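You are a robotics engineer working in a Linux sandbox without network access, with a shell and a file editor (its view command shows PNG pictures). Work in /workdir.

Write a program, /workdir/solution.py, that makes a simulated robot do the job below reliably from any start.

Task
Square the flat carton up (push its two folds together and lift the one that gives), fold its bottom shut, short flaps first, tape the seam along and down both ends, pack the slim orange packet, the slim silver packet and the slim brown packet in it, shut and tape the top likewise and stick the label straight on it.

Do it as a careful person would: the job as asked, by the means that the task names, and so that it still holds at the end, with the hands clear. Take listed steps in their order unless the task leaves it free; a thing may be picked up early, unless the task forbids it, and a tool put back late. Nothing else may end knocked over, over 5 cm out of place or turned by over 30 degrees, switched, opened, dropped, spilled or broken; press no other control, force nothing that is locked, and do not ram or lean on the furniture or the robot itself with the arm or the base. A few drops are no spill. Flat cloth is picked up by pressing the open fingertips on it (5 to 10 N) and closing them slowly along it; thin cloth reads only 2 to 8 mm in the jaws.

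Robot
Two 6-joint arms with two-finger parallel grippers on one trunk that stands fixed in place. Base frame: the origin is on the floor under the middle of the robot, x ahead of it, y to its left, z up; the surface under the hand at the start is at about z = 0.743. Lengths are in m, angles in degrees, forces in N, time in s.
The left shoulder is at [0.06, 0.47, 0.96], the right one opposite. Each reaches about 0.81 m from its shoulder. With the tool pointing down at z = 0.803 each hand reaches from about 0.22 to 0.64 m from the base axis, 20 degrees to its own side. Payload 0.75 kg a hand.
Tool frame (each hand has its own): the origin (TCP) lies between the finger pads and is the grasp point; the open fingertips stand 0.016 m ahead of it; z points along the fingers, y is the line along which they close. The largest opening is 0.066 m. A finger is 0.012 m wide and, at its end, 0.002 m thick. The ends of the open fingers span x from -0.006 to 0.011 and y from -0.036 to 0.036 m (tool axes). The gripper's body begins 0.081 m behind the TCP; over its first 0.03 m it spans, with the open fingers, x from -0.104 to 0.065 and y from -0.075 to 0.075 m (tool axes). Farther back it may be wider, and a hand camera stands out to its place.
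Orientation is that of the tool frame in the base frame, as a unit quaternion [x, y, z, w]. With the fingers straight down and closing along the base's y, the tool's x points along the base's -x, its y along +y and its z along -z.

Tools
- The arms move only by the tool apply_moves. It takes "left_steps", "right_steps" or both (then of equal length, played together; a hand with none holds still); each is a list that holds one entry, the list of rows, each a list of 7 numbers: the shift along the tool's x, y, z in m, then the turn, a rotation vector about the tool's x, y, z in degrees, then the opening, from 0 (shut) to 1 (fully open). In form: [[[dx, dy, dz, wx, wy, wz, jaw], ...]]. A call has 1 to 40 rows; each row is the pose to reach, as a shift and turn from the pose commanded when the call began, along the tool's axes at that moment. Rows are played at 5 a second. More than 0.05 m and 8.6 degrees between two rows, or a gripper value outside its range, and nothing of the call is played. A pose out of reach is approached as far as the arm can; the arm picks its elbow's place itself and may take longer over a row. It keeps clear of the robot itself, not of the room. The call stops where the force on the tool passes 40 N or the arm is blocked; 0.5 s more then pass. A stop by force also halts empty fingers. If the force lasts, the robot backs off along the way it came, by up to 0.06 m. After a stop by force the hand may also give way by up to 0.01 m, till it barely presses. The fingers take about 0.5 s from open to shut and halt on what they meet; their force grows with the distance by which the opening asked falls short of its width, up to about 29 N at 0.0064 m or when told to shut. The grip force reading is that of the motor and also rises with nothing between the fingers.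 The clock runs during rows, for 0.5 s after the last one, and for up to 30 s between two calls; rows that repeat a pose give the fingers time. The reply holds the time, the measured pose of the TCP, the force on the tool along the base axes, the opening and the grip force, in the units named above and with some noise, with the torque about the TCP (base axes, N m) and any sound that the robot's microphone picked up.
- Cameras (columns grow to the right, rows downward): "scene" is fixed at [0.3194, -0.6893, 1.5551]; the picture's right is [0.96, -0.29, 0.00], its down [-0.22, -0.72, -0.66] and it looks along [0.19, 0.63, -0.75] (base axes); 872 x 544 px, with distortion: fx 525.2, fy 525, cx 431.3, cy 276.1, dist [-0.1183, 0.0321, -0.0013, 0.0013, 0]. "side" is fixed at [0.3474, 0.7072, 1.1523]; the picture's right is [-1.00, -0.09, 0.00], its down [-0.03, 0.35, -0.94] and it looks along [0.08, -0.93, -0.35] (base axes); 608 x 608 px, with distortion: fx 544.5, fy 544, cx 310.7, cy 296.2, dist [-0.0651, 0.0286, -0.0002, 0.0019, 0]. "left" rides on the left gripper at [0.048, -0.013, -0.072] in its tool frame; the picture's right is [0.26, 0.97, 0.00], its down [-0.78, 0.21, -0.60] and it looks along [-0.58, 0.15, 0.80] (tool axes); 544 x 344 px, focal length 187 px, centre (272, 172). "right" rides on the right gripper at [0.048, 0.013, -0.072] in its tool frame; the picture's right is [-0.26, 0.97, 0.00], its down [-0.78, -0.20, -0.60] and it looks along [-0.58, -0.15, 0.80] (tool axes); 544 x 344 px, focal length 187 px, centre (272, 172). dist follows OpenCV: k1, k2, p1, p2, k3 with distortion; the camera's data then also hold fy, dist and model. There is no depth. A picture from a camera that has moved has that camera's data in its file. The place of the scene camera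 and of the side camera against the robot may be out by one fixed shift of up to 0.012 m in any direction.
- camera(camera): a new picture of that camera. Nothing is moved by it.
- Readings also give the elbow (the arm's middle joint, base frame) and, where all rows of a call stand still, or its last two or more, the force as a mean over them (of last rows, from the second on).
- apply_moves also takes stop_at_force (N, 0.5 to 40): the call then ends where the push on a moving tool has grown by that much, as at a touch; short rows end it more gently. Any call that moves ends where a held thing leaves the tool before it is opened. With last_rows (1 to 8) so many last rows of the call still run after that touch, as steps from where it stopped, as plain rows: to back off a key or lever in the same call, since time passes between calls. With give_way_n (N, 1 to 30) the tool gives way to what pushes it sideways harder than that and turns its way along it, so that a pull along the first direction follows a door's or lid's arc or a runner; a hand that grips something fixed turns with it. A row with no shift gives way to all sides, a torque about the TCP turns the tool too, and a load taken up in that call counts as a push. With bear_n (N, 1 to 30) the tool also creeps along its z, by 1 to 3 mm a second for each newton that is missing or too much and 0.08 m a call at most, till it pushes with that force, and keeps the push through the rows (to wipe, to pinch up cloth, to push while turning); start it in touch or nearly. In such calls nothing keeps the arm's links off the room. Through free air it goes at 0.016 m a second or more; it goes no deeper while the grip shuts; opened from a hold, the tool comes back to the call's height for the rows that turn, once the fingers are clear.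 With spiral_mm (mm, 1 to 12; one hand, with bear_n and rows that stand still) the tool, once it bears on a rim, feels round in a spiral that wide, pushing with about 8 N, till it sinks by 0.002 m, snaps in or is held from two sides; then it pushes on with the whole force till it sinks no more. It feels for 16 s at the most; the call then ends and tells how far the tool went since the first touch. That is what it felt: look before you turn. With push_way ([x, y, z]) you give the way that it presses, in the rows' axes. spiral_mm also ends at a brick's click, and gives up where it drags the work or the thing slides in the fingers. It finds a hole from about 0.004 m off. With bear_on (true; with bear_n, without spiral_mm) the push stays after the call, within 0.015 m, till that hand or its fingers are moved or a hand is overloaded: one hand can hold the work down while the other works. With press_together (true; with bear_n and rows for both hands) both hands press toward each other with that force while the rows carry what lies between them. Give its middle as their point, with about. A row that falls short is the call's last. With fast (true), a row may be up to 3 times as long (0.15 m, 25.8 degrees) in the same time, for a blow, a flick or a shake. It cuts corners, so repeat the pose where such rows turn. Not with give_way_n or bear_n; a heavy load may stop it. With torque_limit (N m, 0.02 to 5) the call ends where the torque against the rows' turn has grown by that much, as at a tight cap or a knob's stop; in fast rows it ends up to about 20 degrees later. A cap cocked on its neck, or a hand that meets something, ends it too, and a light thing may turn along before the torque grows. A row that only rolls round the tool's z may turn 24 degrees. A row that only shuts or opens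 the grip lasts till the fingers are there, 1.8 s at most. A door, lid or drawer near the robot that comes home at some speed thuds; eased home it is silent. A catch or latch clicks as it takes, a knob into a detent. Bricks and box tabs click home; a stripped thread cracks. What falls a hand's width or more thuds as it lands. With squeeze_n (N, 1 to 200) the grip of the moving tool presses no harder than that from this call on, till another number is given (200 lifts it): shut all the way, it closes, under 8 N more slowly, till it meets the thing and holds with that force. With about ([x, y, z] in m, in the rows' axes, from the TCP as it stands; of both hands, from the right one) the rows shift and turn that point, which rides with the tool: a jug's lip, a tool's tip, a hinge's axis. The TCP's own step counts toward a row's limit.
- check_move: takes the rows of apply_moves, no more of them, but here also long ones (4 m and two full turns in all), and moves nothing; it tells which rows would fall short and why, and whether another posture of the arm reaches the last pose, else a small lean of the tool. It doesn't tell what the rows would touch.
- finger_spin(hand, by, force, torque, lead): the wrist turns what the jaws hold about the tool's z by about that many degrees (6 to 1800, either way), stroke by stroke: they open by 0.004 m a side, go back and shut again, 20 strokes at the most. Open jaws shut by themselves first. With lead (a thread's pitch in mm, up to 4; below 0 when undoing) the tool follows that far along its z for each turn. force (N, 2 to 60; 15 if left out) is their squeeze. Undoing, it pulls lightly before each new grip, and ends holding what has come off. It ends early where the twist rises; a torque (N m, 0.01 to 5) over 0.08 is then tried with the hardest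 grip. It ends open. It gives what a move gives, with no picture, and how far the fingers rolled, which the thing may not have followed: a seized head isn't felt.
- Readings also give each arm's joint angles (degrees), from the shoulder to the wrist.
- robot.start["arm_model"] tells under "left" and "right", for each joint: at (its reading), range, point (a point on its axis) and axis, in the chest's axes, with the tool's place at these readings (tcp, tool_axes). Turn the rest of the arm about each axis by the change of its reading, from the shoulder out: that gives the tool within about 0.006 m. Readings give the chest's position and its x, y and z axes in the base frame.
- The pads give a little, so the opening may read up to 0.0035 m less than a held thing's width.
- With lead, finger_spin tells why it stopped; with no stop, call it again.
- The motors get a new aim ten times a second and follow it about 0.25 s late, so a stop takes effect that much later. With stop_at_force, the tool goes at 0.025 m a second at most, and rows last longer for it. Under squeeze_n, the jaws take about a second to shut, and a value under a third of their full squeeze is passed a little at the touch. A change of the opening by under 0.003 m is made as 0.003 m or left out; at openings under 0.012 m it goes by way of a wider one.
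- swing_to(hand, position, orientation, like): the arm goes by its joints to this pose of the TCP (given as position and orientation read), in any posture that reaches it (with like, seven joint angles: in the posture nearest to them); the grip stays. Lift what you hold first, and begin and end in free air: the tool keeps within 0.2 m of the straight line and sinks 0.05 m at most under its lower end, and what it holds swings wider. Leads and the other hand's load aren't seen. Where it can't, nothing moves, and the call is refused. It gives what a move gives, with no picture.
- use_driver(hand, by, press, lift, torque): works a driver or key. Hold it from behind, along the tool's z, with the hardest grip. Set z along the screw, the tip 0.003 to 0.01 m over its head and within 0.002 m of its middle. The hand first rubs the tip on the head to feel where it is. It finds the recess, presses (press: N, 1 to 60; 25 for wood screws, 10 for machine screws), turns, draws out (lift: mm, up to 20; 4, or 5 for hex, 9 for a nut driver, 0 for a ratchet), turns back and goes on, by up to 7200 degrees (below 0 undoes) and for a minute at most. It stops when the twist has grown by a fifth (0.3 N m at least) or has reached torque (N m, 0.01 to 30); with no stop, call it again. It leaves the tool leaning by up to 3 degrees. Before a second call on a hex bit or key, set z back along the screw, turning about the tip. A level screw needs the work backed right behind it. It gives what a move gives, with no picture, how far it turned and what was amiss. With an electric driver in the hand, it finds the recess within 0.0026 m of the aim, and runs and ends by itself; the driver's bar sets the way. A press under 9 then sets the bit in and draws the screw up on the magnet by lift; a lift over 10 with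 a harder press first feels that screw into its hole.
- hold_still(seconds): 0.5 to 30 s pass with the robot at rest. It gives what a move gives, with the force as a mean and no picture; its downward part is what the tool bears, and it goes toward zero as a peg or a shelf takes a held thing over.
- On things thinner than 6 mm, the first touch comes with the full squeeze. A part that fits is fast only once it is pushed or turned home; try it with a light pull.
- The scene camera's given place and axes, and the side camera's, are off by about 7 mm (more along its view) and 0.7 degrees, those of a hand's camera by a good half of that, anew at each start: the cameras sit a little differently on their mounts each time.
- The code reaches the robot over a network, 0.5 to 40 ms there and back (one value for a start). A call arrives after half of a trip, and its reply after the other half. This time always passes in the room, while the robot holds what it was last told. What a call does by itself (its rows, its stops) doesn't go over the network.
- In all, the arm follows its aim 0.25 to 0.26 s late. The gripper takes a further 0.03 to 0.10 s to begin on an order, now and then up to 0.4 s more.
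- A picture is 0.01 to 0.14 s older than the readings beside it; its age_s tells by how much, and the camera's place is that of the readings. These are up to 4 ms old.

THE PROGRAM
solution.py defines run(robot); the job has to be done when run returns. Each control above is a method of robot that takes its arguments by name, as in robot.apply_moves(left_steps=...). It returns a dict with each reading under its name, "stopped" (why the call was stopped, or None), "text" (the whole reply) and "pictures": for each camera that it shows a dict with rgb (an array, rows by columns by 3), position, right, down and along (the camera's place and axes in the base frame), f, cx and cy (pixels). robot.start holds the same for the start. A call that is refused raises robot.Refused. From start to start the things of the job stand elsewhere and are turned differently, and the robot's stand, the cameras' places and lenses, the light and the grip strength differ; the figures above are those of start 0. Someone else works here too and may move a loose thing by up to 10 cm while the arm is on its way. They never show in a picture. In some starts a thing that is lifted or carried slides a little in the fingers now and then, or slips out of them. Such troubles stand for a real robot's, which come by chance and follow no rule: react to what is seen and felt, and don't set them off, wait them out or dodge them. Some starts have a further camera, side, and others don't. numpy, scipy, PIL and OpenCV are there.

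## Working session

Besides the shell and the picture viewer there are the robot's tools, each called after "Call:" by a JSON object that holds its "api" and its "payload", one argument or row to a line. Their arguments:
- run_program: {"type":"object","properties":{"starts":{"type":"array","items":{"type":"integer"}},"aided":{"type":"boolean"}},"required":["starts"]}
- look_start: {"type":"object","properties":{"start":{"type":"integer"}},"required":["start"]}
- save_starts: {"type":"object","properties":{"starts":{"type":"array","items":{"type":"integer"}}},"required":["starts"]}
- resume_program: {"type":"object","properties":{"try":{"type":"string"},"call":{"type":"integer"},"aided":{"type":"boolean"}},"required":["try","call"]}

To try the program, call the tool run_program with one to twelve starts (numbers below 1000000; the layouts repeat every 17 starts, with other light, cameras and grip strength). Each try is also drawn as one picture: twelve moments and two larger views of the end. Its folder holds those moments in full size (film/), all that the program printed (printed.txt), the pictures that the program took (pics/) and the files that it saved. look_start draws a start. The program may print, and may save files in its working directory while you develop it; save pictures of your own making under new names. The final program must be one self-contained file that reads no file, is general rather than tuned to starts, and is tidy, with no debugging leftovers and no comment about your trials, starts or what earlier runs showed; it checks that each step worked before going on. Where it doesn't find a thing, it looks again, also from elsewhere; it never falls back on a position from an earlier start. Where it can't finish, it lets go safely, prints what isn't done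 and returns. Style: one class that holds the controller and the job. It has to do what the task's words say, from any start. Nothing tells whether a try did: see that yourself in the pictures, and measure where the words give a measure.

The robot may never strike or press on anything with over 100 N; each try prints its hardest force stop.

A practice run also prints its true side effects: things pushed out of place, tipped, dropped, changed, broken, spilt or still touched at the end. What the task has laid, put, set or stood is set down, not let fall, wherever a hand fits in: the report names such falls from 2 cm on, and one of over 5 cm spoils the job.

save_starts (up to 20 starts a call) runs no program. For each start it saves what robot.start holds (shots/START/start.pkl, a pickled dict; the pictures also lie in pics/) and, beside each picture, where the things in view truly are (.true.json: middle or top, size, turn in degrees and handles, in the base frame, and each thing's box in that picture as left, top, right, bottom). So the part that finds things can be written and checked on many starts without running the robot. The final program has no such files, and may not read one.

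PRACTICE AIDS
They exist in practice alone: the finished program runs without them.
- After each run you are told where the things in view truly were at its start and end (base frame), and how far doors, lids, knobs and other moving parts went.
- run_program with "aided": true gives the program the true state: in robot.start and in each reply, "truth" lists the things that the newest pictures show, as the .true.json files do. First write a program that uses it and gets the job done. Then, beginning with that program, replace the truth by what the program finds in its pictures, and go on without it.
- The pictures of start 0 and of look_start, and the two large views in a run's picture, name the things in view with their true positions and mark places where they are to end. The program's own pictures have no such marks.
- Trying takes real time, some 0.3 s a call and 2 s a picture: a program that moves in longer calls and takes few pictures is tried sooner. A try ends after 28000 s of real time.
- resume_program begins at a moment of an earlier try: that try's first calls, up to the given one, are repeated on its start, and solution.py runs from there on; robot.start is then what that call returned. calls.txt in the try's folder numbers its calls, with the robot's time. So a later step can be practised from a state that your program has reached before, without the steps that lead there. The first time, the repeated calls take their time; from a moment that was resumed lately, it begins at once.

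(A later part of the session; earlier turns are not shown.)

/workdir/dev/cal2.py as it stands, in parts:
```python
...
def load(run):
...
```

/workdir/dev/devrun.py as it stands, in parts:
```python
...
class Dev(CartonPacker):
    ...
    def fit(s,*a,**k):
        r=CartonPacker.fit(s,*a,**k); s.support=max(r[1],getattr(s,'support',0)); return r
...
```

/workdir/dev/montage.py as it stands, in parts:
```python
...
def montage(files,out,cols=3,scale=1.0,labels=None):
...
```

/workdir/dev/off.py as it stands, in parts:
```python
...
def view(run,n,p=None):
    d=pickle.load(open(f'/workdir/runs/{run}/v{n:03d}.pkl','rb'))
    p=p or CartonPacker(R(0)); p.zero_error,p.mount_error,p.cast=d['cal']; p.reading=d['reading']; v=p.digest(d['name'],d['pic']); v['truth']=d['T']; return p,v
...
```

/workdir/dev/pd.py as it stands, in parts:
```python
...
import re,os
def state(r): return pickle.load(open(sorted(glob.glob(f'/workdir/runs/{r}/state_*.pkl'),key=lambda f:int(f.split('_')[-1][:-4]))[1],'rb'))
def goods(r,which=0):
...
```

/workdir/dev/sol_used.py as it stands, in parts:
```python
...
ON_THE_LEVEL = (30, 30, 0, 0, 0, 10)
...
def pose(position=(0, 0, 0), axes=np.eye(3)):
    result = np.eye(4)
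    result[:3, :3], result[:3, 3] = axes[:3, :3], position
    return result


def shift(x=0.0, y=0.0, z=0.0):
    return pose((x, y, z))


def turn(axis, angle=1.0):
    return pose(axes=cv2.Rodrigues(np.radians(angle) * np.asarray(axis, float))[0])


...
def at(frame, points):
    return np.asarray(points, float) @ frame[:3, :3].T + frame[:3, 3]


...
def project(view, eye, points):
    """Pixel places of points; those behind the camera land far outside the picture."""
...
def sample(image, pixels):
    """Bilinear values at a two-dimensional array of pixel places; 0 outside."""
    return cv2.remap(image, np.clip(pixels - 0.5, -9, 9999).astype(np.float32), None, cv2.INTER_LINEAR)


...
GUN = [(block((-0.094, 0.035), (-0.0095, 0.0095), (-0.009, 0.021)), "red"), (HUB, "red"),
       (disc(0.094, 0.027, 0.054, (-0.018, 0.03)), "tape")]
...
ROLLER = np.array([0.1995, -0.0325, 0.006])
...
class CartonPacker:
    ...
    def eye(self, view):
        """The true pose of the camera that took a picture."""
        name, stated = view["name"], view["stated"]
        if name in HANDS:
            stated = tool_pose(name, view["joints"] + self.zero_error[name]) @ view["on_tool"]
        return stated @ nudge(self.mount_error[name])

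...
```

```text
truly, at the end (base frame, m): flat carton middle [0.462, -0.014, 0.79], turned -29.0 degrees; slim orange packet middle [0.456, -0.043, 0.756], turned -29.0 degrees; flat carton inside top [0.42, -0.089, 0.745], turned -29.0 degrees; slim silver packet middle [0.401, -0.144, 0.756], turned -28.0 degrees; slim brown packet middle [0.426, -0.093, 0.756], turned -28.0 degrees; label middle [0.383, -0.112, 0.843], turned -119.0 degrees; flat carton back top flap middle [0.401, -0.129, 0.841], turned to 90.2 degrees (shut 90.0, open 0.0); flat carton back wall middle [0.38, -0.167, 0.79], turned to 91.1 degrees (shut 90.0, open 0.0); flat carton left top flap middle [0.353, -0.051, 0.836], turned to 90.8 degrees (shut 90.0, open 0.0); flat carton front top flap middle [0.441, -0.051, 0.841], turned to 90.2 degrees (shut 90.0, open 0.0); flat carton left wall middle [0.315, -0.031, 0.79], turned to 88.9 degrees (shut 90.0, open 0.0); flat carton right top flap middle [0.489, -0.129, 0.837], turned to 90.0 degrees (shut 90.0, open 0.0); flat carton right wall middle [0.527, -0.15, 0.79], turned to 88.9 degrees (shut 90.0, open 0.0); flat carton back bottom flap middle [0.401, -0.129, 0.739], turned to 90.0 degrees (shut 90.0, open 0.0); flat carton left bottom flap middle [0.353, -0.051, 0.743], turned to 89.7 degrees (shut 90.0, open 0.0); red tape gun middle [0.517, -0.508, 0.767], turned -3.0 degrees
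truly, parts that move: flat carton front bottom flap turns from 90 (shut) to 0 (open) degrees: 0 at the start, 0 to 90.4 on the way, 90 at the end; flat carton left bottom flap turns from 90 (shut) to 0 (open) degrees: 0 at the start, 0 to 154.5 on the way, 89.7 at the end; flat carton back bottom flap turns from 90 (shut) to 0 (open) degrees: 0 at the start, 0 to 90.3 on the way, 90 at the end; flat carton left wall turns from 90 (shut) to 0 (open) degrees: 2 at the start, 2 to 135 on the way, 88.9 at the end; flat carton back wall turns from 90 (shut) to 0 (open) degrees: 178 at the start, 45 to 178 on the way, 91.1 at the end; flat carton right bottom flap turns from 90 (shut) to 0 (open) degrees: -0 at the start, -0 to 145.9 on the way, 89.7 at the end; flat carton right wall turns from 90 (shut) to 0 (open) degrees: 2 at the start, 2 to 135 on the way, 88.9 at the end; flat carton left top flap turns from 90 (shut) to 0 (open) degrees: 0 at the start, 0 to 149.8 on the way, 90.8 at the end
Couldn't pack the orange packet: the orange packet isn't in sight
Couldn't pack the brown packet: stopped in row 6 (left hand): the held thing left the tool; the commanded pose is now the measured one
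Couldn't shut and tape the top: stopped in row 8 (right hand): the held thing left the tool; the commanded pose is now the measured one
Couldn't shut and tape the top: stopped in row 40 (right hand): the held thing left the tool; the commanded pose is now the measured one
The parcel is finished.

start 89: the program ran to its end; ended at 1256 s after 743 calls; force stops 0; side effects: none; picture: runs/095_start89/film.png
truly, at the start (base frame, m): flat carton middle [0.45, 0.083, 0.744], turned -66.0 degrees; slim orange packet middle [0.345, 0.296, 0.753], turned -87.0 degrees; flat carton inside top [0.409, 0.065, 0.83], turned -66.0 degrees; slim silver packet middle [0.426, 0.317, 0.753], turned -98.0 degrees; slim brown packet middle [0.549, 0.396, 0.753], turned 82.0 degrees; label middle [0.655, 0.356, 0.817], turned -78.0 degrees; flat carton left bottom flap middle [0.354, 0.079, 0.751], turned to 0.0 degrees (shut 90.0, open 0.0); flat carton front bottom flap middle [0.364, 0.045, 0.744], turned to 0.0 degrees (shut 90.0, open 0.0); flat carton left wall middle [0.436, 0.115, 0.751], turned to 2.0 degrees (shut 90.0, open 0.0); flat carton back bottom flap middle [0.434, -0.11, 0.754], turned to 0.0 degrees (shut 90.0, open 0.0); flat carton right bottom flap middle [0.452, -0.14, 0.747], turned to -0.0 degrees (shut 90.0, open 0.0); flat carton back wall middle [0.52, -0.072, 0.754], turned to 178.0 degrees (shut 90.0, open 0.0); flat carton left top flap middle [0.518, 0.152, 0.751], turned to 0.0 degrees (shut 90.0, open 0.0); flat carton front top flap middle [0.536, 0.122, 0.744], turned to 0.0 degrees (shut 90.0, open 0.0); flat carton right wall middle [0.534, -0.104, 0.747], turned to 2.0 degrees (shut 90.0, open 0.0); flat carton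 back top flap middle [0.605, -0.033, 0.754], turned to 0.0 degrees (shut 90.0, open 0.0)
truly, at the end (base frame, m): flat carton middle [0.458, -0.007, 0.794], turned -24.0 degrees; slim orange packet middle [0.453, -0.036, 0.761], turned -24.0 degrees; flat carton inside top [0.422, -0.087, 0.75], turned -24.0 degrees; slim silver packet middle [0.402, -0.142, 0.761], turned 156.0 degrees; slim brown packet middle [0.438, -0.094, 0.761], turned 155.0 degrees; label middle [0.386, -0.112, 0.847], turned -114.0 degrees; flat carton back top flap middle [0.405, -0.126, 0.845], turned to 90.2 degrees (shut 90.0, open 0.0); flat carton back wall middle [0.387, -0.166, 0.794], turned to 90.1 degrees (shut 90.0, open 0.0); flat carton left top flap middle [0.351, -0.054, 0.841], turned to 90.3 degrees (shut 90.0, open 0.0); flat carton front top flap middle [0.44, -0.047, 0.845], turned to 90.2 degrees (shut 90.0, open 0.0); flat carton left wall middle [0.311, -0.037, 0.794], turned to 89.9 degrees (shut 90.0, open 0.0); flat carton right top flap middle [0.494, -0.119, 0.841], turned to 90.0 degrees (shut 90.0, open 0.0); red tape gun middle [0.562, -0.31, 0.771], turned 7.0 degrees; flat carton back bottom flap middle [0.405, -0.126, 0.744], turned to 90.0 degrees (shut 90.0, open 0.0); flat carton right wall middle [0.534, -0.137, 0.794], turned to 89.9 degrees (shut 90.0, open 0.0); flat carton left bottom flap middle [0.351, -0.054, 0.747], turned to 89.7 degrees (shut 90.0, open 0.0)
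truly, parts that move: flat carton left bottom flap turns from 90 (shut) to 0 (open) degrees: 0 at the start, 0 to 148.8 on the way, 89.7 at the end; flat carton front bottom flap turns from 90 (shut) to 0 (open) degrees: 0 at the start, 0 to 90.3 on the way, 90 at the end; flat carton left wall turns from 90 (shut) to 0 (open) degrees: 2 at the start, 2 to 135 on the way, 89.9 at the end; flat carton back bottom flap turns from 90 (shut) to 0 (open) degrees: 0 at the start, -0.4 to 90.3 on the way, 90 at the end; flat carton right bottom flap turns from 90 (shut) to 0 (open) degrees: -0 at the start, -0.1 to 148.7 on the way, 89.7 at the end; flat carton back wall turns from 90 (shut) to 0 (open) degrees: 178 at the start, 45 to 178 on the way, 90.1 at the end; flat carton left top flap turns from 90 (shut) to 0 (open) degrees: 0 at the start, 0 to 148.9 on the way, 90.3 at the end; flat carton front top flap turns from 90 (shut) to 0 (open) degrees: 0 at the start, -1.4 to 90.3 on the way, 90.2 at the end
The parcel is finished.

start 90: the program ran to its end; ended at 1260 s after 777 calls; force stops 0; side effects: none; picture: runs/095_start90/film.png
truly, at the start (base frame, m): flat carton middle [0.457, -0.124, 0.745], turned -85.0 degrees; slim orange packet middle [0.35, 0.216, 0.755], turned -79.0 degrees; flat carton inside top [0.413, -0.128, 0.832], turned -85.0 degrees; slim silver packet middle [0.438, 0.185, 0.755], turned -96.0 degrees; slim brown packet middle [0.529, 0.214, 0.755], turned -84.0 degrees; label middle [0.615, 0.118, 0.819], turned -95.0 degrees; flat carton left bottom flap middle [0.365, -0.097, 0.752], turned to 0.0 degrees (shut 90.0, open 0.0); flat carton front bottom flap middle [0.364, -0.132, 0.745], turned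 to 0.0 degrees (shut 90.0, open 0.0); label feeder middle [0.64, 0.116, 0.781], turned -95.0 degrees; flat carton left wall middle [0.454, -0.089, 0.752], turned to 2.0 degrees (shut 90.0, open 0.0); flat carton back bottom flap middle [0.378, -0.301, 0.755], turned to 0.0 degrees (shut 90.0, open 0.0); flat carton left top flap middle [0.544, -0.082, 0.752], turned to 0.0 degrees (shut 90.0, open 0.0); flat carton front top flap middle [0.551, -0.117, 0.745], turned to 0.0 degrees (shut 90.0, open 0.0); flat carton right bottom flap middle [0.384, -0.336, 0.748], turned to -0.0 degrees (shut 90.0, open 0.0); flat carton back wall middle [0.471, -0.294, 0.755], turned to 178.0 degrees (shut 90.0, open 0.0); flat carton right wall middle [0.474, -0.329, 0.748], turned to 2.0 degrees (shut 90.0, open 0.0)
truly, at the end (base frame, m): flat carton middle [0.472, -0.003, 0.796], turned -25.0 degrees; slim orange packet middle [0.453, -0.026, 0.762], turned -24.0 degrees; flat carton inside top [0.436, -0.082, 0.751], turned -25.0 degrees; slim silver packet middle [0.42, -0.138, 0.762], turned -25.0 degrees; slim brown packet middle [0.438, -0.083, 0.762], turned -25.0 degrees; label middle [0.401, -0.106, 0.848], turned -114.0 degrees; flat carton back wall middle [0.404, -0.162, 0.796], turned to 91.6 degrees (shut 90.0, open 0.0); flat carton back top flap middle [0.422, -0.123, 0.846], turned to 90.2 degrees (shut 90.0, open 0.0); flat carton left top flap middle [0.367, -0.049, 0.843], turned to 90.0 degrees (shut 90.0, open 0.0); flat carton front top flap middle [0.454, -0.042, 0.846], turned to 90.2 degrees (shut 90.0, open 0.0); flat carton left wall middle [0.327, -0.032, 0.796], turned to 88.4 degrees (shut 90.0, open 0.0); flat carton right top flap middle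 [0.509, -0.116, 0.843], turned to 90.0 degrees (shut 90.0, open 0.0); flat carton back bottom flap middle [0.422, -0.123, 0.745], turned to 90.0 degrees (shut 90.0, open 0.0); flat carton left bottom flap middle [0.367, -0.049, 0.749], turned to 89.7 degrees (shut 90.0, open 0.0); flat carton right wall middle [0.549, -0.133, 0.796], turned to 88.4 degrees (shut 90.0, open 0.0); flat carton front bottom flap middle [0.454, -0.042, 0.745], turned to 90.0 degrees (shut 90.0, open 0.0)
truly, parts that move: flat carton left bottom flap turns from 90 (shut) to 0 (open) degrees: 0 at the start, 0 to 152.2 on the way, 89.7 at the end; flat carton front bottom flap turns from 90 (shut) to 0 (open) degrees: 0 at the start, -0.9 to 90.3 on the way, 90 at the end; flat carton left wall turns from 90 (shut) to 0 (open) degrees: 2 at the start, 2 to 135 on the way, 88.4 at the end; flat carton back bottom flap turns from 90 (shut) to 0 (open) degrees: 0 at the start, -1 to 90.3 on the way, 90 at the end; flat carton left top flap turns from 90 (shut) to 0 (open) degrees: 0 at the start, 0 to 142.6 on the way, 90 at the end; flat carton front top flap turns from 90 (shut) to 0 (open) degrees: 0 at the start, -0.9 to 90.3 on the way, 90.2 at the end; flat carton right bottom flap turns from 90 (shut) to 0 (open) degrees: -0 at the start, -0 to 148.5 on the way, 89.8 at the end; flat carton back wall turns from 90 (shut) to 0 (open) degrees: 178 at the start, 45 to 178 on the way, 91.6 at the end
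Couldn't pack the brown packet: the fingers missed the brown packet
The parcel is finished.

start 91: the program ran to its end; ended at 1257 s after 765 calls; force stops 0; side effects: none; picture: runs/095_start91/film.png
truly, at the start (base frame, m): flat carton middle [0.47, -0.105, 0.749], turned -90.0 degrees; slim orange packet middle [0.357, 0.173, 0.759], turned -91.0 degrees; flat carton inside top [0.425, -0.104, 0.836], turned -90.0 degrees; slim silver packet middle [0.441, 0.169, 0.759], turned -93.0 degrees; slim brown packet middle [0.526, 0.165, 0.759], turned -95.0 degrees; label middle [0.617, 0.176, 0.823], turned -93.0 degrees; label feeder middle [0.643, 0.175, 0.785], turned -93.0 degrees; flat carton left bottom flap middle [0.38, -0.069, 0.756], turned to 0.0 degrees (shut 90.0, open 0.0); flat carton front bottom flap middle [0.376, -0.104, 0.749], turned to 0.0 degrees (shut 90.0, open 0.0); flat carton left wall middle [0.47, -0.069, 0.756], turned to 2.0 degrees (shut 90.0, open 0.0); flat carton back bottom flap middle [0.376, -0.274, 0.759], turned to 0.0 degrees (shut 90.0, open 0.0); flat carton right bottom flap middle [0.379, -0.309, 0.752], turned to -0.0 degrees (shut 90.0, open 0.0); flat carton left top flap middle [0.56, -0.07, 0.756], turned to 0.0 degrees (shut 90.0, open 0.0); flat carton back wall middle [0.469, -0.274, 0.759], turned to 178.0 degrees (shut 90.0, open 0.0); flat carton front top flap middle [0.564, -0.105, 0.749], turned to 0.0 degrees (shut 90.0, open 0.0); flat carton right wall middle [0.469, -0.31, 0.752], turned to 2.0 degrees (shut 90.0, open 0.0)
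truly, at the end (base frame, m): flat carton middle [0.456, -0.013, 0.8], turned -26.0 degrees; slim orange packet middle [0.45, -0.041, 0.766], turned -25.0 degrees; flat carton inside top [0.419, -0.091, 0.755], turned -26.0 degrees; slim silver packet middle [0.405, -0.147, 0.766], turned -25.0 degrees; slim brown packet middle [0.424, -0.095, 0.766], turned -25.0 degrees; label middle [0.386, -0.117, 0.853], turned -115.0 degrees; flat carton back wall middle [0.383, -0.17, 0.8], turned to 90.6 degrees (shut 90.0, open 0.0); flat carton back top flap middle [0.401, -0.131, 0.85], turned to 90.2 degrees (shut 90.0, open 0.0); flat carton left top flap middle [0.349, -0.057, 0.847], turned to 90.1 degrees (shut 90.0, open 0.0); flat carton front top flap middle [0.438, -0.052, 0.85], turned to 90.2 degrees (shut 90.0, open 0.0); flat carton left wall middle [0.31, -0.039, 0.8], turned to 89.4 degrees (shut 90.0, open 0.0); red tape gun middle [0.457, -0.503, 0.777], turned 9.0 degrees; flat carton right top flap middle [0.49, -0.126, 0.847], turned to 90.0 degrees (shut 90.0, open 0.0); flat carton back bottom flap middle [0.401, -0.131, 0.749], turned to 90.0 degrees (shut 90.0, open 0.0); flat carton left bottom flap middle [0.349, -0.057, 0.753], turned to 89.7 degrees (shut 90.0, open 0.0); flat carton right wall middle [0.529, -0.144, 0.8], turned to 89.4 degrees (shut 90.0, open 0.0)
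truly, parts that move: flat carton left bottom flap turns from 90 (shut) to 0 (open) degrees: 0 at the start, 0 to 159.6 on the way, 89.7 at the end; flat carton front bottom flap turns from 90 (shut) to 0 (open) degrees: 0 at the start, 0 to 90.5 on the way, 90 at the end; flat carton left wall turns from 90 (shut) to 0 (open) degrees: 2 at the start, 2 to 135 on the way, 89.4 at the end; flat carton back bottom flap turns from 90 (shut) to 0 (open) degrees: 0 at the start, -0.8 to 90.4 on the way, 90 at the end; flat carton right bottom flap turns from 90 (shut) to 0 (open) degrees: -0 at the start, -0 to 147.5 on the way, 89.7 at the end; flat carton left top flap turns from 90 (shut) to 0 (open) degrees: 0 at the start, 0 to 148.6 on the way, 90.1 at the end; flat carton back wall turns from 90 (shut) to 0 (open) degrees: 178 at the start, 45 to 178 on the way, 90.6 at the end; flat carton front top flap turns from 90 (shut) to 0 (open) degrees: 0 at the start, -1.1 to 90.3 on the way, 90.2 at the end
The parcel is finished.

start 92: the program ran to its end; ended at 782 s after 432 calls; force stops 0; side effects: none; picture: runs/095_start92/film.png
truly, at the start (base frame, m): slim orange packet middle [0.319, 0.3, 0.758], turned 94.0 degrees; flat carton inside top [0.428, 0.011, 0.835], turned -101.0 degrees; slim silver packet middle [0.412, 0.266, 0.758], turned 89.0 degrees; slim brown packet middle [0.499, 0.234, 0.758], turned -87.0 degrees; label middle [0.61, 0.215, 0.822], turned -107.0 degrees; flat carton front bottom flap middle [0.38, 0.02, 0.748], turned to 0.0 degrees (shut 90.0, open 0.0); flat carton left bottom flap middle [0.39, 0.054, 0.755], turned to 0.0 degrees (shut 90.0, open 0.0); flat carton left wall middle [0.479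, 0.037, 0.755], turned to 2.0 degrees (shut 90.0, open 0.0); flat carton back bottom flap middle [0.347, -0.146, 0.758], turned to 0.0 degrees (shut 90.0, open 0.0); flat carton back wall middle [0.439, -0.164, 0.758], turned to 178.0 degrees (shut 90.0, open 0.0); flat carton right bottom flap middle [0.344, -0.181, 0.751], turned to -0.0 degrees (shut 90.0, open 0.0); flat carton right wall middle [0.432, -0.199, 0.751], turned to 2.0 degrees (shut 90.0, open 0.0); flat carton left top flap middle [0.567, 0.019, 0.755], turned to 0.0 degrees (shut 90.0, open 0.0); flat carton front top flap middle [0.564, -0.016, 0.748], turned to 0.0 degrees (shut 90.0, open 0.0); flat carton back top flap middle [0.531, -0.183, 0.758], turned to 0.0 degrees (shut 90.0, open 0.0); flat carton right top flap middle [0.52, -0.216, 0.751], turned to -0.0 degrees (shut 90.0, open 0.0)
truly, at the end (base frame, m): flat carton middle [0.472, 0.002, 0.748], turned -101.0 degrees; slim orange packet middle [0.319, 0.3, 0.758], turned 94.0 degrees; flat carton inside top [0.428, 0.011, 0.835], turned -101.0 degrees; slim silver packet middle [0.412, 0.266, 0.758], turned 89.0 degrees; slim brown packet middle [0.499, 0.234, 0.758], turned -87.0 degrees; label middle [0.61, 0.215, 0.822], turned -107.0 degrees; flat carton right bottom flap middle [0.344, -0.181, 0.751], turned to -0.0 degrees (shut 90.0, open 0.0); flat carton back bottom flap middle [0.347, -0.146, 0.758], turned to 0.0 degrees (shut 90.0, open 0.0); flat carton right wall middle [0.432, -0.199, 0.751], turned to 2.0 degrees (shut 90.0, open 0.0); flat carton back wall middle [0.439, -0.164, 0.758], turned to 178.0 degrees (shut 90.0, open 0.0); flat carton right top flap middle [0.52, -0.216, 0.751], turned to -0.0 degrees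 (shut 90.0, open 0.0); flat carton back top flap middle [0.531, -0.183, 0.758], turned to 0.0 degrees (shut 90.0, open 0.0); flat carton left bottom flap middle [0.39, 0.054, 0.755], turned to 0.0 degrees (shut 90.0, open 0.0); red tape gun middle [0.533, -0.417, 0.776], turned 14.0 degrees; label feeder middle [0.635, 0.207, 0.784], turned -107.0 degrees; flat carton front bottom flap middle [0.38, 0.02, 0.748], turned to 0.0 degrees (shut 90.0, open 0.0)
truly, parts that move: flat carton front bottom flap turns from 90 (shut) to 0 (open) degrees: 0 at the start, 0 to 0 on the way, 0 at the end; flat carton left bottom flap turns from 90 (shut) to 0 (open) degrees: 0 at the start, 0 to 0 on the way, 0 at the end; flat carton left wall turns from 90 (shut) to 0 (open) degrees: 2 at the start, 2 to 2 on the way, 2 at the end; flat carton back bottom flap turns from 90 (shut) to 0 (open) degrees: 0 at the start, 0 to 0 on the way, 0 at the end; flat carton back wall turns from 90 (shut) to 0 (open) degrees: 178 at the start, 178 to 178 on the way, 178 at the end; flat carton right bottom flap turns from 90 (shut) to 0 (open) degrees: -0 at the start, -0 to -0 on the way, -0 at the end; flat carton right wall turns from 90 (shut) to 0 (open) degrees: 2 at the start, 2 to 2 on the way, 2 at the end; flat carton left top flap turns from 90 (shut) to 0 (open) degrees: 0 at the start, 0 to 0 on the way, 0 at the end
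Couldn't find the carton: the right hand can't reach there
Couldn't find the carton: the right hand can't reach there
Couldn't find the carton: the right hand can't reach there
Couldn't find the carton: the right hand can't reach there
Couldn't find the carton: the right hand can't reach there
Couldn't find the carton: the right hand can't reach there
Couldn't find the carton: the right hand can't reach there
Couldn't find the carton: the right hand can't reach there
Not done: find the carton; find the label; open the carton; square it up; stand it up; shut and tape the bottom; put the tape gun back; turn the box over; pack the orange packet; push it aside; pack the silver packet; push it aside; pack the brown packet; shut and tape the top; put the tape gun back; stick the label on

start 93: the program ran to its end; ended at 1234 s after 736 calls; force stops 0; side effects: none; picture: runs/095_start93/film.png
truly, at the start (base frame, m): flat carton middle [0.487, -0.069, 0.745], turned -92.0 degrees; slim orange packet middle [0.384, 0.264, 0.754], turned 113.0 degrees; flat carton inside top [0.443, -0.067, 0.831], turned -92.0 degrees; slim silver packet middle [0.478, 0.184, 0.754], turned -93.0 degrees; slim brown packet middle [0.554, 0.149, 0.754], turned -89.0 degrees; label middle [0.691, 0.171, 0.818], turned -122.0 degrees; flat carton left bottom flap middle [0.399, -0.031, 0.751], turned to 0.0 degrees (shut 90.0, open 0.0); flat carton front bottom flap middle [0.394, -0.066, 0.745], turned to 0.0 degrees (shut 90.0, open 0.0); flat carton left wall middle [0.488, -0.033, 0.751], turned to 2.0 degrees (shut 90.0, open 0.0); flat carton back bottom flap middle [0.388, -0.235, 0.754], turned to 0.0 degrees (shut 90.0, open 0.0); flat carton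 right bottom flap middle [0.391, -0.271, 0.748], turned to -0.0 degrees (shut 90.0, open 0.0); flat carton back wall middle [0.482, -0.238, 0.754], turned to 178.0 degrees (shut 90.0, open 0.0); flat carton left top flap middle [0.578, -0.036, 0.751], turned to 0.0 degrees (shut 90.0, open 0.0); flat carton right wall middle [0.481, -0.274, 0.748], turned to 2.0 degrees (shut 90.0, open 0.0); flat carton front top flap middle [0.581, -0.071, 0.745], turned to 0.0 degrees (shut 90.0, open 0.0)
truly, at the end (base frame, m): flat carton middle [0.469, -0.004, 0.795], turned -25.0 degrees; slim orange packet middle [0.461, -0.031, 0.761], turned 155.0 degrees; flat carton inside top [0.432, -0.082, 0.751], turned -25.0 degrees; slim silver packet middle [0.41, -0.136, 0.761], turned -26.0 degrees; slim brown packet middle [0.459, -0.093, 0.761], turned -26.0 degrees; label middle [0.391, -0.109, 0.848], turned -116.0 degrees; flat carton back wall middle [0.393, -0.16, 0.795], turned to 89.3 degrees (shut 90.0, open 0.0); flat carton back top flap middle [0.411, -0.121, 0.846], turned to 90.2 degrees (shut 90.0, open 0.0); flat carton left top flap middle [0.36, -0.049, 0.842], turned to 90.4 degrees (shut 90.0, open 0.0); flat carton front top flap middle [0.451, -0.043, 0.846], turned to 90.2 degrees (shut 90.0, open 0.0); flat carton left wall middle [0.321, -0.03, 0.795], turned to 90.7 degrees (shut 90.0, open 0.0); flat carton right top flap middle [0.502, -0.115, 0.842], turned to 90.0 degrees (shut 90.0, open 0.0); red tape gun middle [0.538, -0.459, 0.772], turned -8.0 degrees; flat carton back bottom flap middle [0.411, -0.121, 0.745], turned to 90.0 degrees (shut 90.0, open 0.0); flat carton left bottom flap middle [0.36, -0.049, 0.748], turned to 89.7 degrees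 (shut 90.0, open 0.0); flat carton right wall middle [0.541, -0.134, 0.795], turned to 90.7 degrees (shut 90.0, open 0.0)
truly, parts that move: flat carton left bottom flap turns from 90 (shut) to 0 (open) degrees: 0 at the start, 0 to 157.8 on the way, 89.7 at the end; flat carton front bottom flap turns from 90 (shut) to 0 (open) degrees: 0 at the start, 0 to 90.5 on the way, 90 at the end; flat carton left wall turns from 90 (shut) to 0 (open) degrees: 2 at the start, 2 to 135 on the way, 90.7 at the end; flat carton back bottom flap turns from 90 (shut) to 0 (open) degrees: 0 at the start, -0.7 to 90.6 on the way, 90 at the end; flat carton right bottom flap turns from 90 (shut) to 0 (open) degrees: -0 at the start, -0 to 146.9 on the way, 89.7 at the end; flat carton back wall turns from 90 (shut) to 0 (open) degrees: 178 at the start, 45 to 178 on the way, 89.3 at the end; flat carton left top flap turns from 90 (shut) to 0 (open) degrees: 0 at the start, 0 to 149 on the way, 90.4 at the end; flat carton right wall turns from 90 (shut) to 0 (open) degrees: 2 at the start, 2 to 135 on the way, 90.7 at the end
The parcel is finished.

start 94: the program ran to its end; ended at 1496 s after 872 calls; force stops 0; side effects: none; picture: runs/095_start94/film.png
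truly, at the start (base frame, m): flat carton middle [0.421, -0.06, 0.744], turned -77.0 degrees; slim orange packet middle [0.27, 0.178, 0.753], turned -89.0 degrees; flat carton inside top [0.377, -0.07, 0.83], turned -77.0 degrees; slim silver packet middle [0.358, 0.155, 0.753], turned -100.0 degrees; slim brown packet middle [0.443, 0.211, 0.753], turned -85.0 degrees; label middle [0.55, 0.215, 0.817], turned -83.0 degrees; flat carton left bottom flap middle [0.325, -0.046, 0.75], turned to 0.0 degrees (shut 90.0, open 0.0); flat carton front bottom flap middle [0.329, -0.081, 0.744], turned to 0.0 degrees (shut 90.0, open 0.0); flat carton left wall middle [0.413, -0.026, 0.75], turned to 2.0 degrees (shut 90.0, open 0.0); flat carton back bottom flap middle [0.367, -0.246, 0.753], turned to 0.0 degrees (shut 90.0, open 0.0); flat carton left top flap middle [0.501, -0.006, 0.75], turned to 0.0 degrees (shut 90.0, open 0.0); flat carton front top flap middle [0.512, -0.039, 0.744], turned to 0.0 degrees (shut 90.0, open 0.0); flat carton back wall middle [0.459, -0.226, 0.753], turned to 178.0 degrees (shut 90.0, open 0.0); label feeder middle [0.576, 0.218, 0.779], turned -83.0 degrees; flat carton right bottom flap middle [0.379, -0.28, 0.747], turned to -0.0 degrees (shut 90.0, open 0.0); flat carton right wall middle [0.466, -0.26, 0.747], turned to 2.0 degrees (shut 90.0, open 0.0)
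truly, at the end (base frame, m): flat carton middle [0.467, 0.0, 0.794], turned -25.0 degrees; slim orange packet middle [0.465, -0.031, 0.76], turned 155.0 degrees; flat carton inside top [0.429, -0.079, 0.75], turned -25.0 degrees; slim silver packet middle [0.408, -0.13, 0.76], turned -24.0 degrees; slim brown packet middle [0.44, -0.083, 0.76], turned -24.0 degrees; label middle [0.397, -0.106, 0.847], turned -115.0 degrees; flat carton back wall middle [0.396, -0.159, 0.794], turned to 91.7 degrees (shut 90.0, open 0.0); flat carton back top flap middle [0.415, -0.12, 0.845], turned to 90.2 degrees (shut 90.0, open 0.0); flat carton left top flap middle [0.361, -0.045, 0.841], turned to 90.2 degrees (shut 90.0, open 0.0); flat carton front top flap middle [0.448, -0.039, 0.845], turned to 90.2 degrees (shut 90.0, open 0.0); red tape gun middle [0.475, -0.464, 0.771], turned 23.0 degrees; flat carton left wall middle [0.321, -0.027, 0.794], turned to 88.3 degrees (shut 90.0, open 0.0); flat carton right top flap middle [0.502, -0.114, 0.841], turned to 90.0 degrees (shut 90.0, open 0.0); label feeder middle [0.576, 0.218, 0.779], turned -83.0 degrees; flat carton back bottom flap middle [0.415, -0.12, 0.744], turned to 90.0 degrees (shut 90.0, open 0.0); flat carton right wall middle [0.541, -0.132, 0.794], turned to 88.3 degrees (shut 90.0, open 0.0)
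truly, parts that move: flat carton left bottom flap turns from 90 (shut) to 0 (open) degrees: 0 at the start, 0 to 154.9 on the way, 89.7 at the end; flat carton front bottom flap turns from 90 (shut) to 0 (open) degrees: 0 at the start, 0 to 90.4 on the way, 90 at the end; flat carton left wall turns from 90 (shut) to 0 (open) degrees: 2 at the start, 2 to 135 on the way, 88.3 at the end; flat carton back bottom flap turns from 90 (shut) to 0 (open) degrees: 0 at the start, -2 to 90.4 on the way, 90 at the end; flat carton left top flap turns from 90 (shut) to 0 (open) degrees: 0 at the start, 0 to 148.6 on the way, 90.2 at the end; flat carton front top flap turns from 90 (shut) to 0 (open) degrees: 0 at the start, -0.5 to 90.3 on the way, 90.2 at the end; flat carton back wall turns from 90 (shut) to 0 (open) degrees: 178 at the start, 45 to 178 on the way, 91.7 at the end; flat carton right bottom flap turns from 90 (shut) to 0 (open) degrees: -0 at the start, -0 to 147.5 on the way, 89.7 at the end
Couldn't shut and tape the bottom: stopped in row 15 (right hand): the held thing left the tool; the commanded pose is now the measured one
The parcel is finished.
```

```bash
cd /workdir/dev; cat sp.py; for s in 83 87; do echo; echo $s; ls ../runs/095_start$s/pics/*.png | xargs -n1 basename | sed 's/.png//' | awk -F_ '$1>600' | tr '\n' ' '; done; grep -n "snap" ../runs/095_start83/calls.txt | head; sed -n 690,694p ../runs/095_start83/calls.txt | cut -c1-200
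```

```text
"""sp.py cols scale run pic pic ... -> v/m.png"""
import sys,cv2; from montage import montage
r=sys.argv[3].replace('_','_start'); ims=[]
for a in sys.argv[4:]:
    im=cv2.imread(f'/workdir/runs/{r}/pics/{a}.png'); im=cv2.resize(im,(544,344),interpolation=cv2.INTER_AREA); cv2.putText(im,a,(5,20),0,.6,(0,255,255),2); ims.append(im)
montage(ims,'/workdir/v/m.png',int(sys.argv[1]),float(sys.argv[2]))

83
611_left 612_right 613_scene 615_left 616_right 617_scene 630_left 631_right 632_scene 634_left 635_right 636_scene 650_left 651_right 652_scene 654_right 655_scene 661_left 662_right 663_scene 667_left 668_right 669_scene 676_left 677_right 678_scene 688_left 689_right 690_scene 710_left 711_right 712_scene 713_left 714_right 715_scene 718_left 721_right 722_scene 731_left 732_right 733_scene 734_left 735_right 736_scene 739_left 742_right 743_scene 746_right 749_right 752_right 753_scene 756_left 757_right 758_scene 760_left 761_right 762_scene 776_left 777_right 778_scene 780_right 781_scene 788_left 789_right 790_scene 794_left 795_right 796_scene 803_left 804_right 805_scene 815_left 816_right 817_scene 837_left 838_right 839_scene 840_left 841_right 842_scene 845_left 848_right 849_scene 853_right 856_right 859_right 860_scene 862_right 863_scene 873_left 874_right 875_scene 876_left 877_right 878_scene 881_left 884_left 887_left 888_scene 890_left 891_scene 932_left 933_right 934_scene 935_left 936_right 937_scene 
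87
610_left 611_right 612_scene 614_left 615_right 616_scene 629_left 630_right 631_scene 633_left 634_right 635_scene 649_left 650_right 651_scene 653_right 654_scene 660_left 661_right 662_scene 666_left 667_right 668_scene 675_left 676_right 677_scene 687_left 688_right 689_scene 709_left 710_right 711_scene 712_left 713_right 714_scene 717_left 720_right 721_scene 730_left 731_right 732_scene 733_left 734_right 735_scene 738_left 741_right 742_scene 745_right 748_right 751_right 752_scene 755_left 756_right 757_scene 759_left 760_right 761_scene 775_left 776_right 777_scene 779_right 780_scene 788_left 789_right 790_scene 794_left 795_right 796_scene 803_left 804_right 805_scene 815_left 816_right 817_scene 837_left 838_right 839_scene 840_left 841_right 842_scene 845_left 848_right 849_scene 853_right 856_right 859_right 860_scene 862_right 863_scene 873_left 874_right 875_scene 876_left 877_right 878_scene 881_left 884_left 887_left 888_scene 890_left 891_scene 933_left 934_right 935_scene 936_left 937_right 938_scene 690 1167.5 s camera
691 1167.6 s camera
692 1168.4 s apply_moves
693 1169.4 s apply_moves
694 1171.3 s apply_moves
```

```bash
cd /workdir/dev; ./py sp.py 2 1 095_83 718_left 721_right 845_left 848_right; cp ../v/m.png ../v/m1.png; ./py sp.py 2 1 095_87 717_left 720_right 845_left 848_right
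```

```text
(no output)
```

View /workdir/v/m1.png

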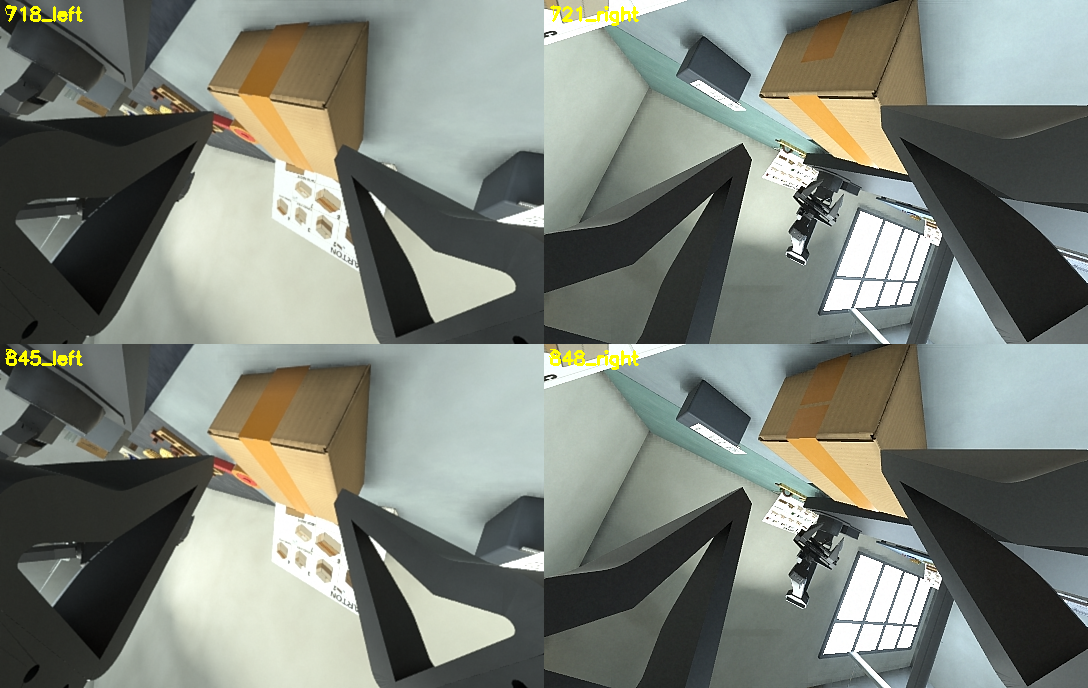

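View /workdir/v/m.png

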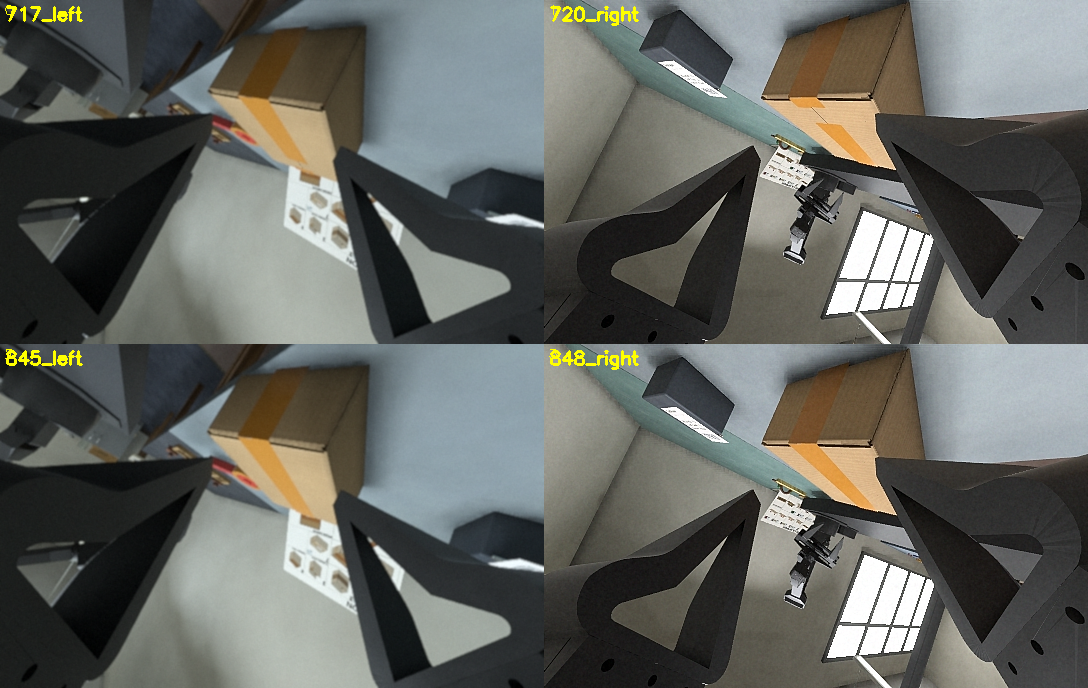

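```bash
cd /workdir/dev; grep -n -A12 "def roll\|def true_gun\|def go\|def resumed" devrun.py | cut -c1-330; grep "^CK" ../runs/093_start66/out.txt | cut -c1-30 | tr '\n' ';'
```

```text
73:    def true_gun(s): return s.true_on_table('red tape gun',.023)@shift(-.058,-.018 if s.T['red tape gun']['tilt']<90 else .018)
74-    def slide_gun(s,goal,grip):
75-        CartonPacker.slide_gun(s,goal,grip)
76-        if s.fake and not s.room: t=s.T['red tape gun']; t['centre'][:2]=at(goal,(.058,.018,0))[:2]; t['yaw']=heading(goal)
77-    def find_gun(s,*a):
78-        if s.fake: s.lay_gun(s.true_gun()); return 0
79-        s.best=-1; s.support=0; d=CartonPacker.find_gun(s,*a); E=inverse(s.true_gun())@s.gun; print('  gun',s.n,'moved %.0f'%(d*1000),'err',f0(E[:2,3]*1000),'%.1f'%heading(E),'score',f0(s.scores[-len(a[-1]):],2),s.support,'tilt',s.T['red tape gun']['tilt']); return d
80-    def fit(s,*a,**k):
81-        r=CartonPacker.fit(s,*a,**k); s.support=max(r[1],getattr(s,'support',0)); return r
82-    def held_gun(s):
83-        from core2 import gun_truth
84-        g=shift(-.058,-.018,.023); return pose(s.offset)@gun_truth(s.T['red tape gun'],s.tool('right')@inverse(s.hold))@g
85-    def measure_hold(s,*a):
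--
89:    def roll(s,*st):
90-        for x in st:
91-            CartonPacker.roll(s,x)
92-            if not(s.room or s.fake): print('    roller',x,f0(at(inverse(s.true_box()@shift(z=HINGE))@s.held_gun(),ROLLER)*1000),file=logf)
93-    cheat=False
94-    def find_packet(s,c,views,reach,yaws):
95-        G=s.true_on_table(f'slim {c} packet'); old=s.packet
96-        if s.fake: s.packet=G; return 0
97-        s.best=-1
98-        try: d=CartonPacker.find_packet(s,c,views,reach,yaws)
99-        except RuntimeError:
100-            if not s.cheat: print('  packet',c,'not seen %.2f'%s.best); raise
101-        E=inverse(G)@s.packet; print('  packet',c,s.n,'err',f0(E[:2,3]*1000),'%.0f'%((heading(E)+90)%180-90),'score %.2f'%s.best)
--
139:    def go(s,first=0,last=99):
140-        if s.fake and not first:
141-            from fit_cam import flat_truth
142-            F=flat_truth(s.T); s.sight_flat=lambda:(s.park(.18),s.park(.67),(F,[]))[2]; s.balance=lambda *a:0; s.adjust=lambda *a:(F,1); s.cast={}; s.offset=np.zeros(3)
143-        if s.fake: s.look=lambda *a:[]
144-        for k,step in list(enumerate(s.steps()))[first:last+1]:
145-            if not s.achieve(*step): print('GAVE UP',k); return
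146-            s.save(f'{k}:{step[1].__name__}')
147-    def require(s,c,t):
148-        if not(s.fake and 'fingers' in t): CartonPacker.require(s,c,t)
149:def resumed(robot,run):
150-    """find the checkpoint of that run number whose time matches"""
151-    import glob
152-    for f in glob.glob(f'/workdir/runs/{run}_start*/out.txt'):
153-        for l in open(f):
154-            m=re.match(r'CK (\d+) (\d+):\S+ t ([\d.]+)',l)
155-            if m and abs(float(m[3])-robot.start['time_s'])<.16: return Dev(robot,(f.split('/')[-2],int(m[1]))),int(m[2])+1
156-    raise Exception('no checkpoint at %s'%robot.start['time_s'])
CK 76 0:get_bearings t 138.6 c;CK 86 1:find_feeder t 156.3 c ;CK 107 2:open_carton t 190.0 c;CK 126 3:square_carton t 233.7;CK 141 4:stand_carton t 263.7 ;CK 404 5:seal t 661.1 c 0.459,;CK 427 6:return_gun t 713.8 c ;CK 458 7:right_box t 759.4 c 0;CK 519 8:pack_packet t 837.7 c;CK 535 9:make_room t 875.4 c 0;CK 581 10:pack_packet t 941.6 ;CK 599 11:make_room t 981.4 c ;CK 646 12:pack_packet t 1044.9;CK 783 13:seal t 1251.1 c 0.46;CK 804 14:return_gun t 1298.8 ;CK 872 15:label_box t 1393.9 c;
```

```bash
cd /workdir/dev; cat > crop.py <<'E'
"""crop.py run:n ... -> crops around the far top edge"""
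from off import *
ims=[]
for a in sys.argv[1:]:
    r,n=a.split(':'); r=r.replace('_','_start'); p,v=view(r,int(n))
    f=min([f for f in glob.glob(f'/workdir/runs/{r}/state_*.pkl') if int(f.split('_')[-1][:-4])>int(n)],key=lambda f:int(f.split('_')[-1][:-4])); box=pickle.load(open(f,'rb'))['box']
    u=project(v,p.eye(v),at(box,np.array([[.14,0,.04]])))[0]; w=60
    im=cv2.getRectSubPix(np.ascontiguousarray(pickle.load(open(f'/workdir/runs/{r}/v{int(n):03d}.pkl','rb'))['pic']['rgb'][:,:,::-1]),(2*w,2*w),tuple(map(float,u))); ims.append(cv2.resize(im,(360,360),interpolation=cv2.INTER_CUBIC))
montage(ims,'/workdir/v/m.png',4,1)
E
./py crop.py 093_66:222 093_66:223 093_66:231 093_66:232 093_64:225 093_64:226 093_64:234 093_64:235
```

```text
(no output)
```

View /workdir/v/m.png

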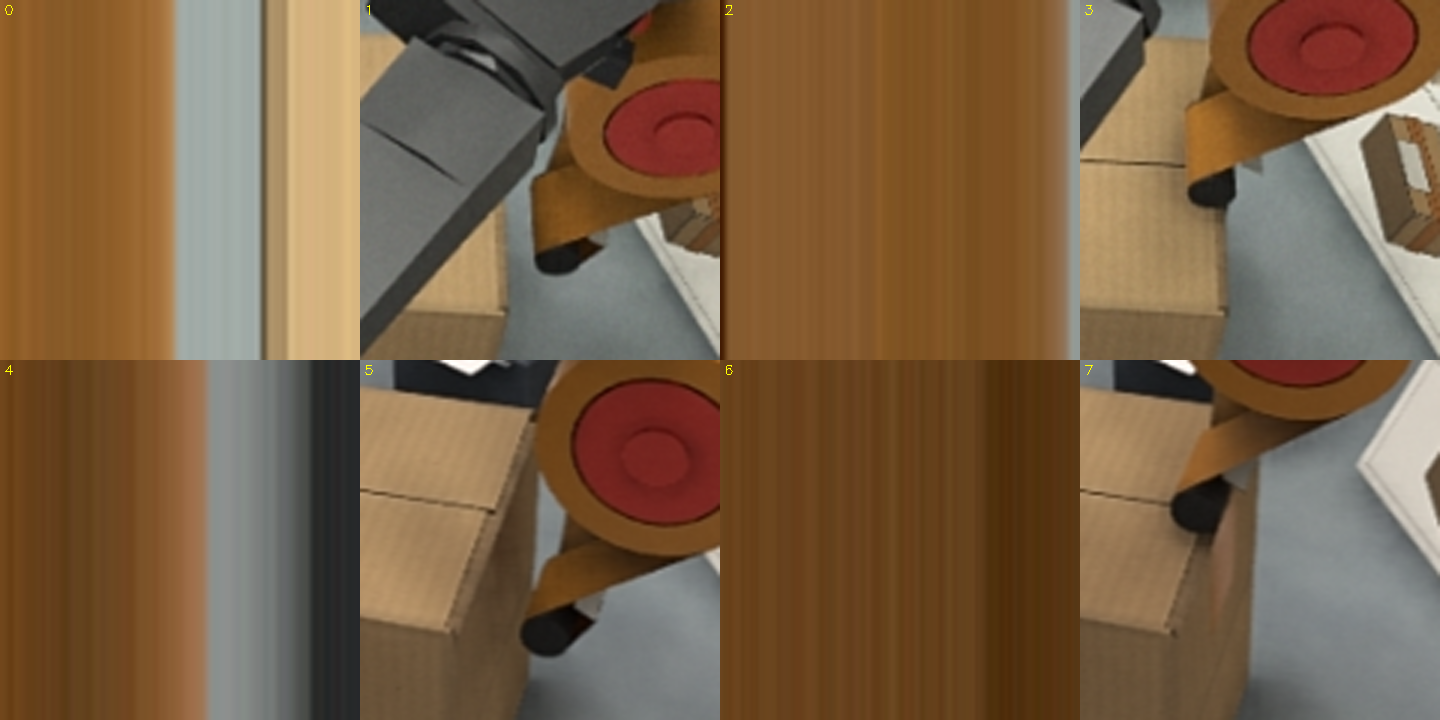

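```bash
cd /workdir/dev; grep "look right" ../runs/093_start66/log.txt | awk '$1>141 && $1<210' | tr '\n' ';'; cat > ortho.py <<'E'
from off import *
import devrun
ims=[]
for a in sys.argv[1:]:
    r,n,z=a.split(':'); r=r.replace('_','_start'); p,v=view(r,int(n)); t=v['truth']['red tape gun']
    st=pickle.load(open(sorted(glob.glob(f'/workdir/runs/{r}/state_1??.pkl'))[0],'rb'))
    G=pose(np.r_[t['centre'][:2]+st['offset'][:2],st['table']+.023],turn(Z,t['yaw']))@shift(-.058,-.018); G=p.fit(GUN,G,[v],ON_THE_LEVEL,(.01,.005,.003))[0]
    xs=np.arange(.03,.25,.0004); ys=np.arange(.09,-.07,-.0004); P=np.stack([*np.meshgrid(xs,ys),np.full((len(ys),len(xs)),float(z))],-1)
    im=sample(v['rgb'],project(v,p.eye(v),at(G,P)))[:,:,::-1].clip(0,255); im=(255*(im/255)**.6).astype(np.uint8).copy()
    for x in np.arange(.04,.25,.02):
        for y in np.arange(-.06,.09,.02): cv2.circle(im,(int((x-.03)/.0004),int((.09-y)/.0004)),2 if abs(y)>.001 else 4,(255,0,0),-1)
    cv2.circle(im,(int((ROLLER[0]-.03)/.0004),int((.09-ROLLER[1])/.0004)),int(.011/.0004),(0,255,0),1); ims.append(im)
montage(ims,'/workdir/v/m.png',2,1)
E
./py ortho.py 093_66:150:.03 093_66:154:.03 093_66:208:.03 093_66:147:.03
```

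```text
144 look_from:626 look right;147 look_from:626 look right;150 look_from:626 look right;153 grasp_gun:1169 look right;165 find_box:937 look right;169 find_box:937 look right;184 find_box:937 look right;188 find_box:937 look right;204 find_box:937 look right;207 grasp_gun:1169 look right;
```

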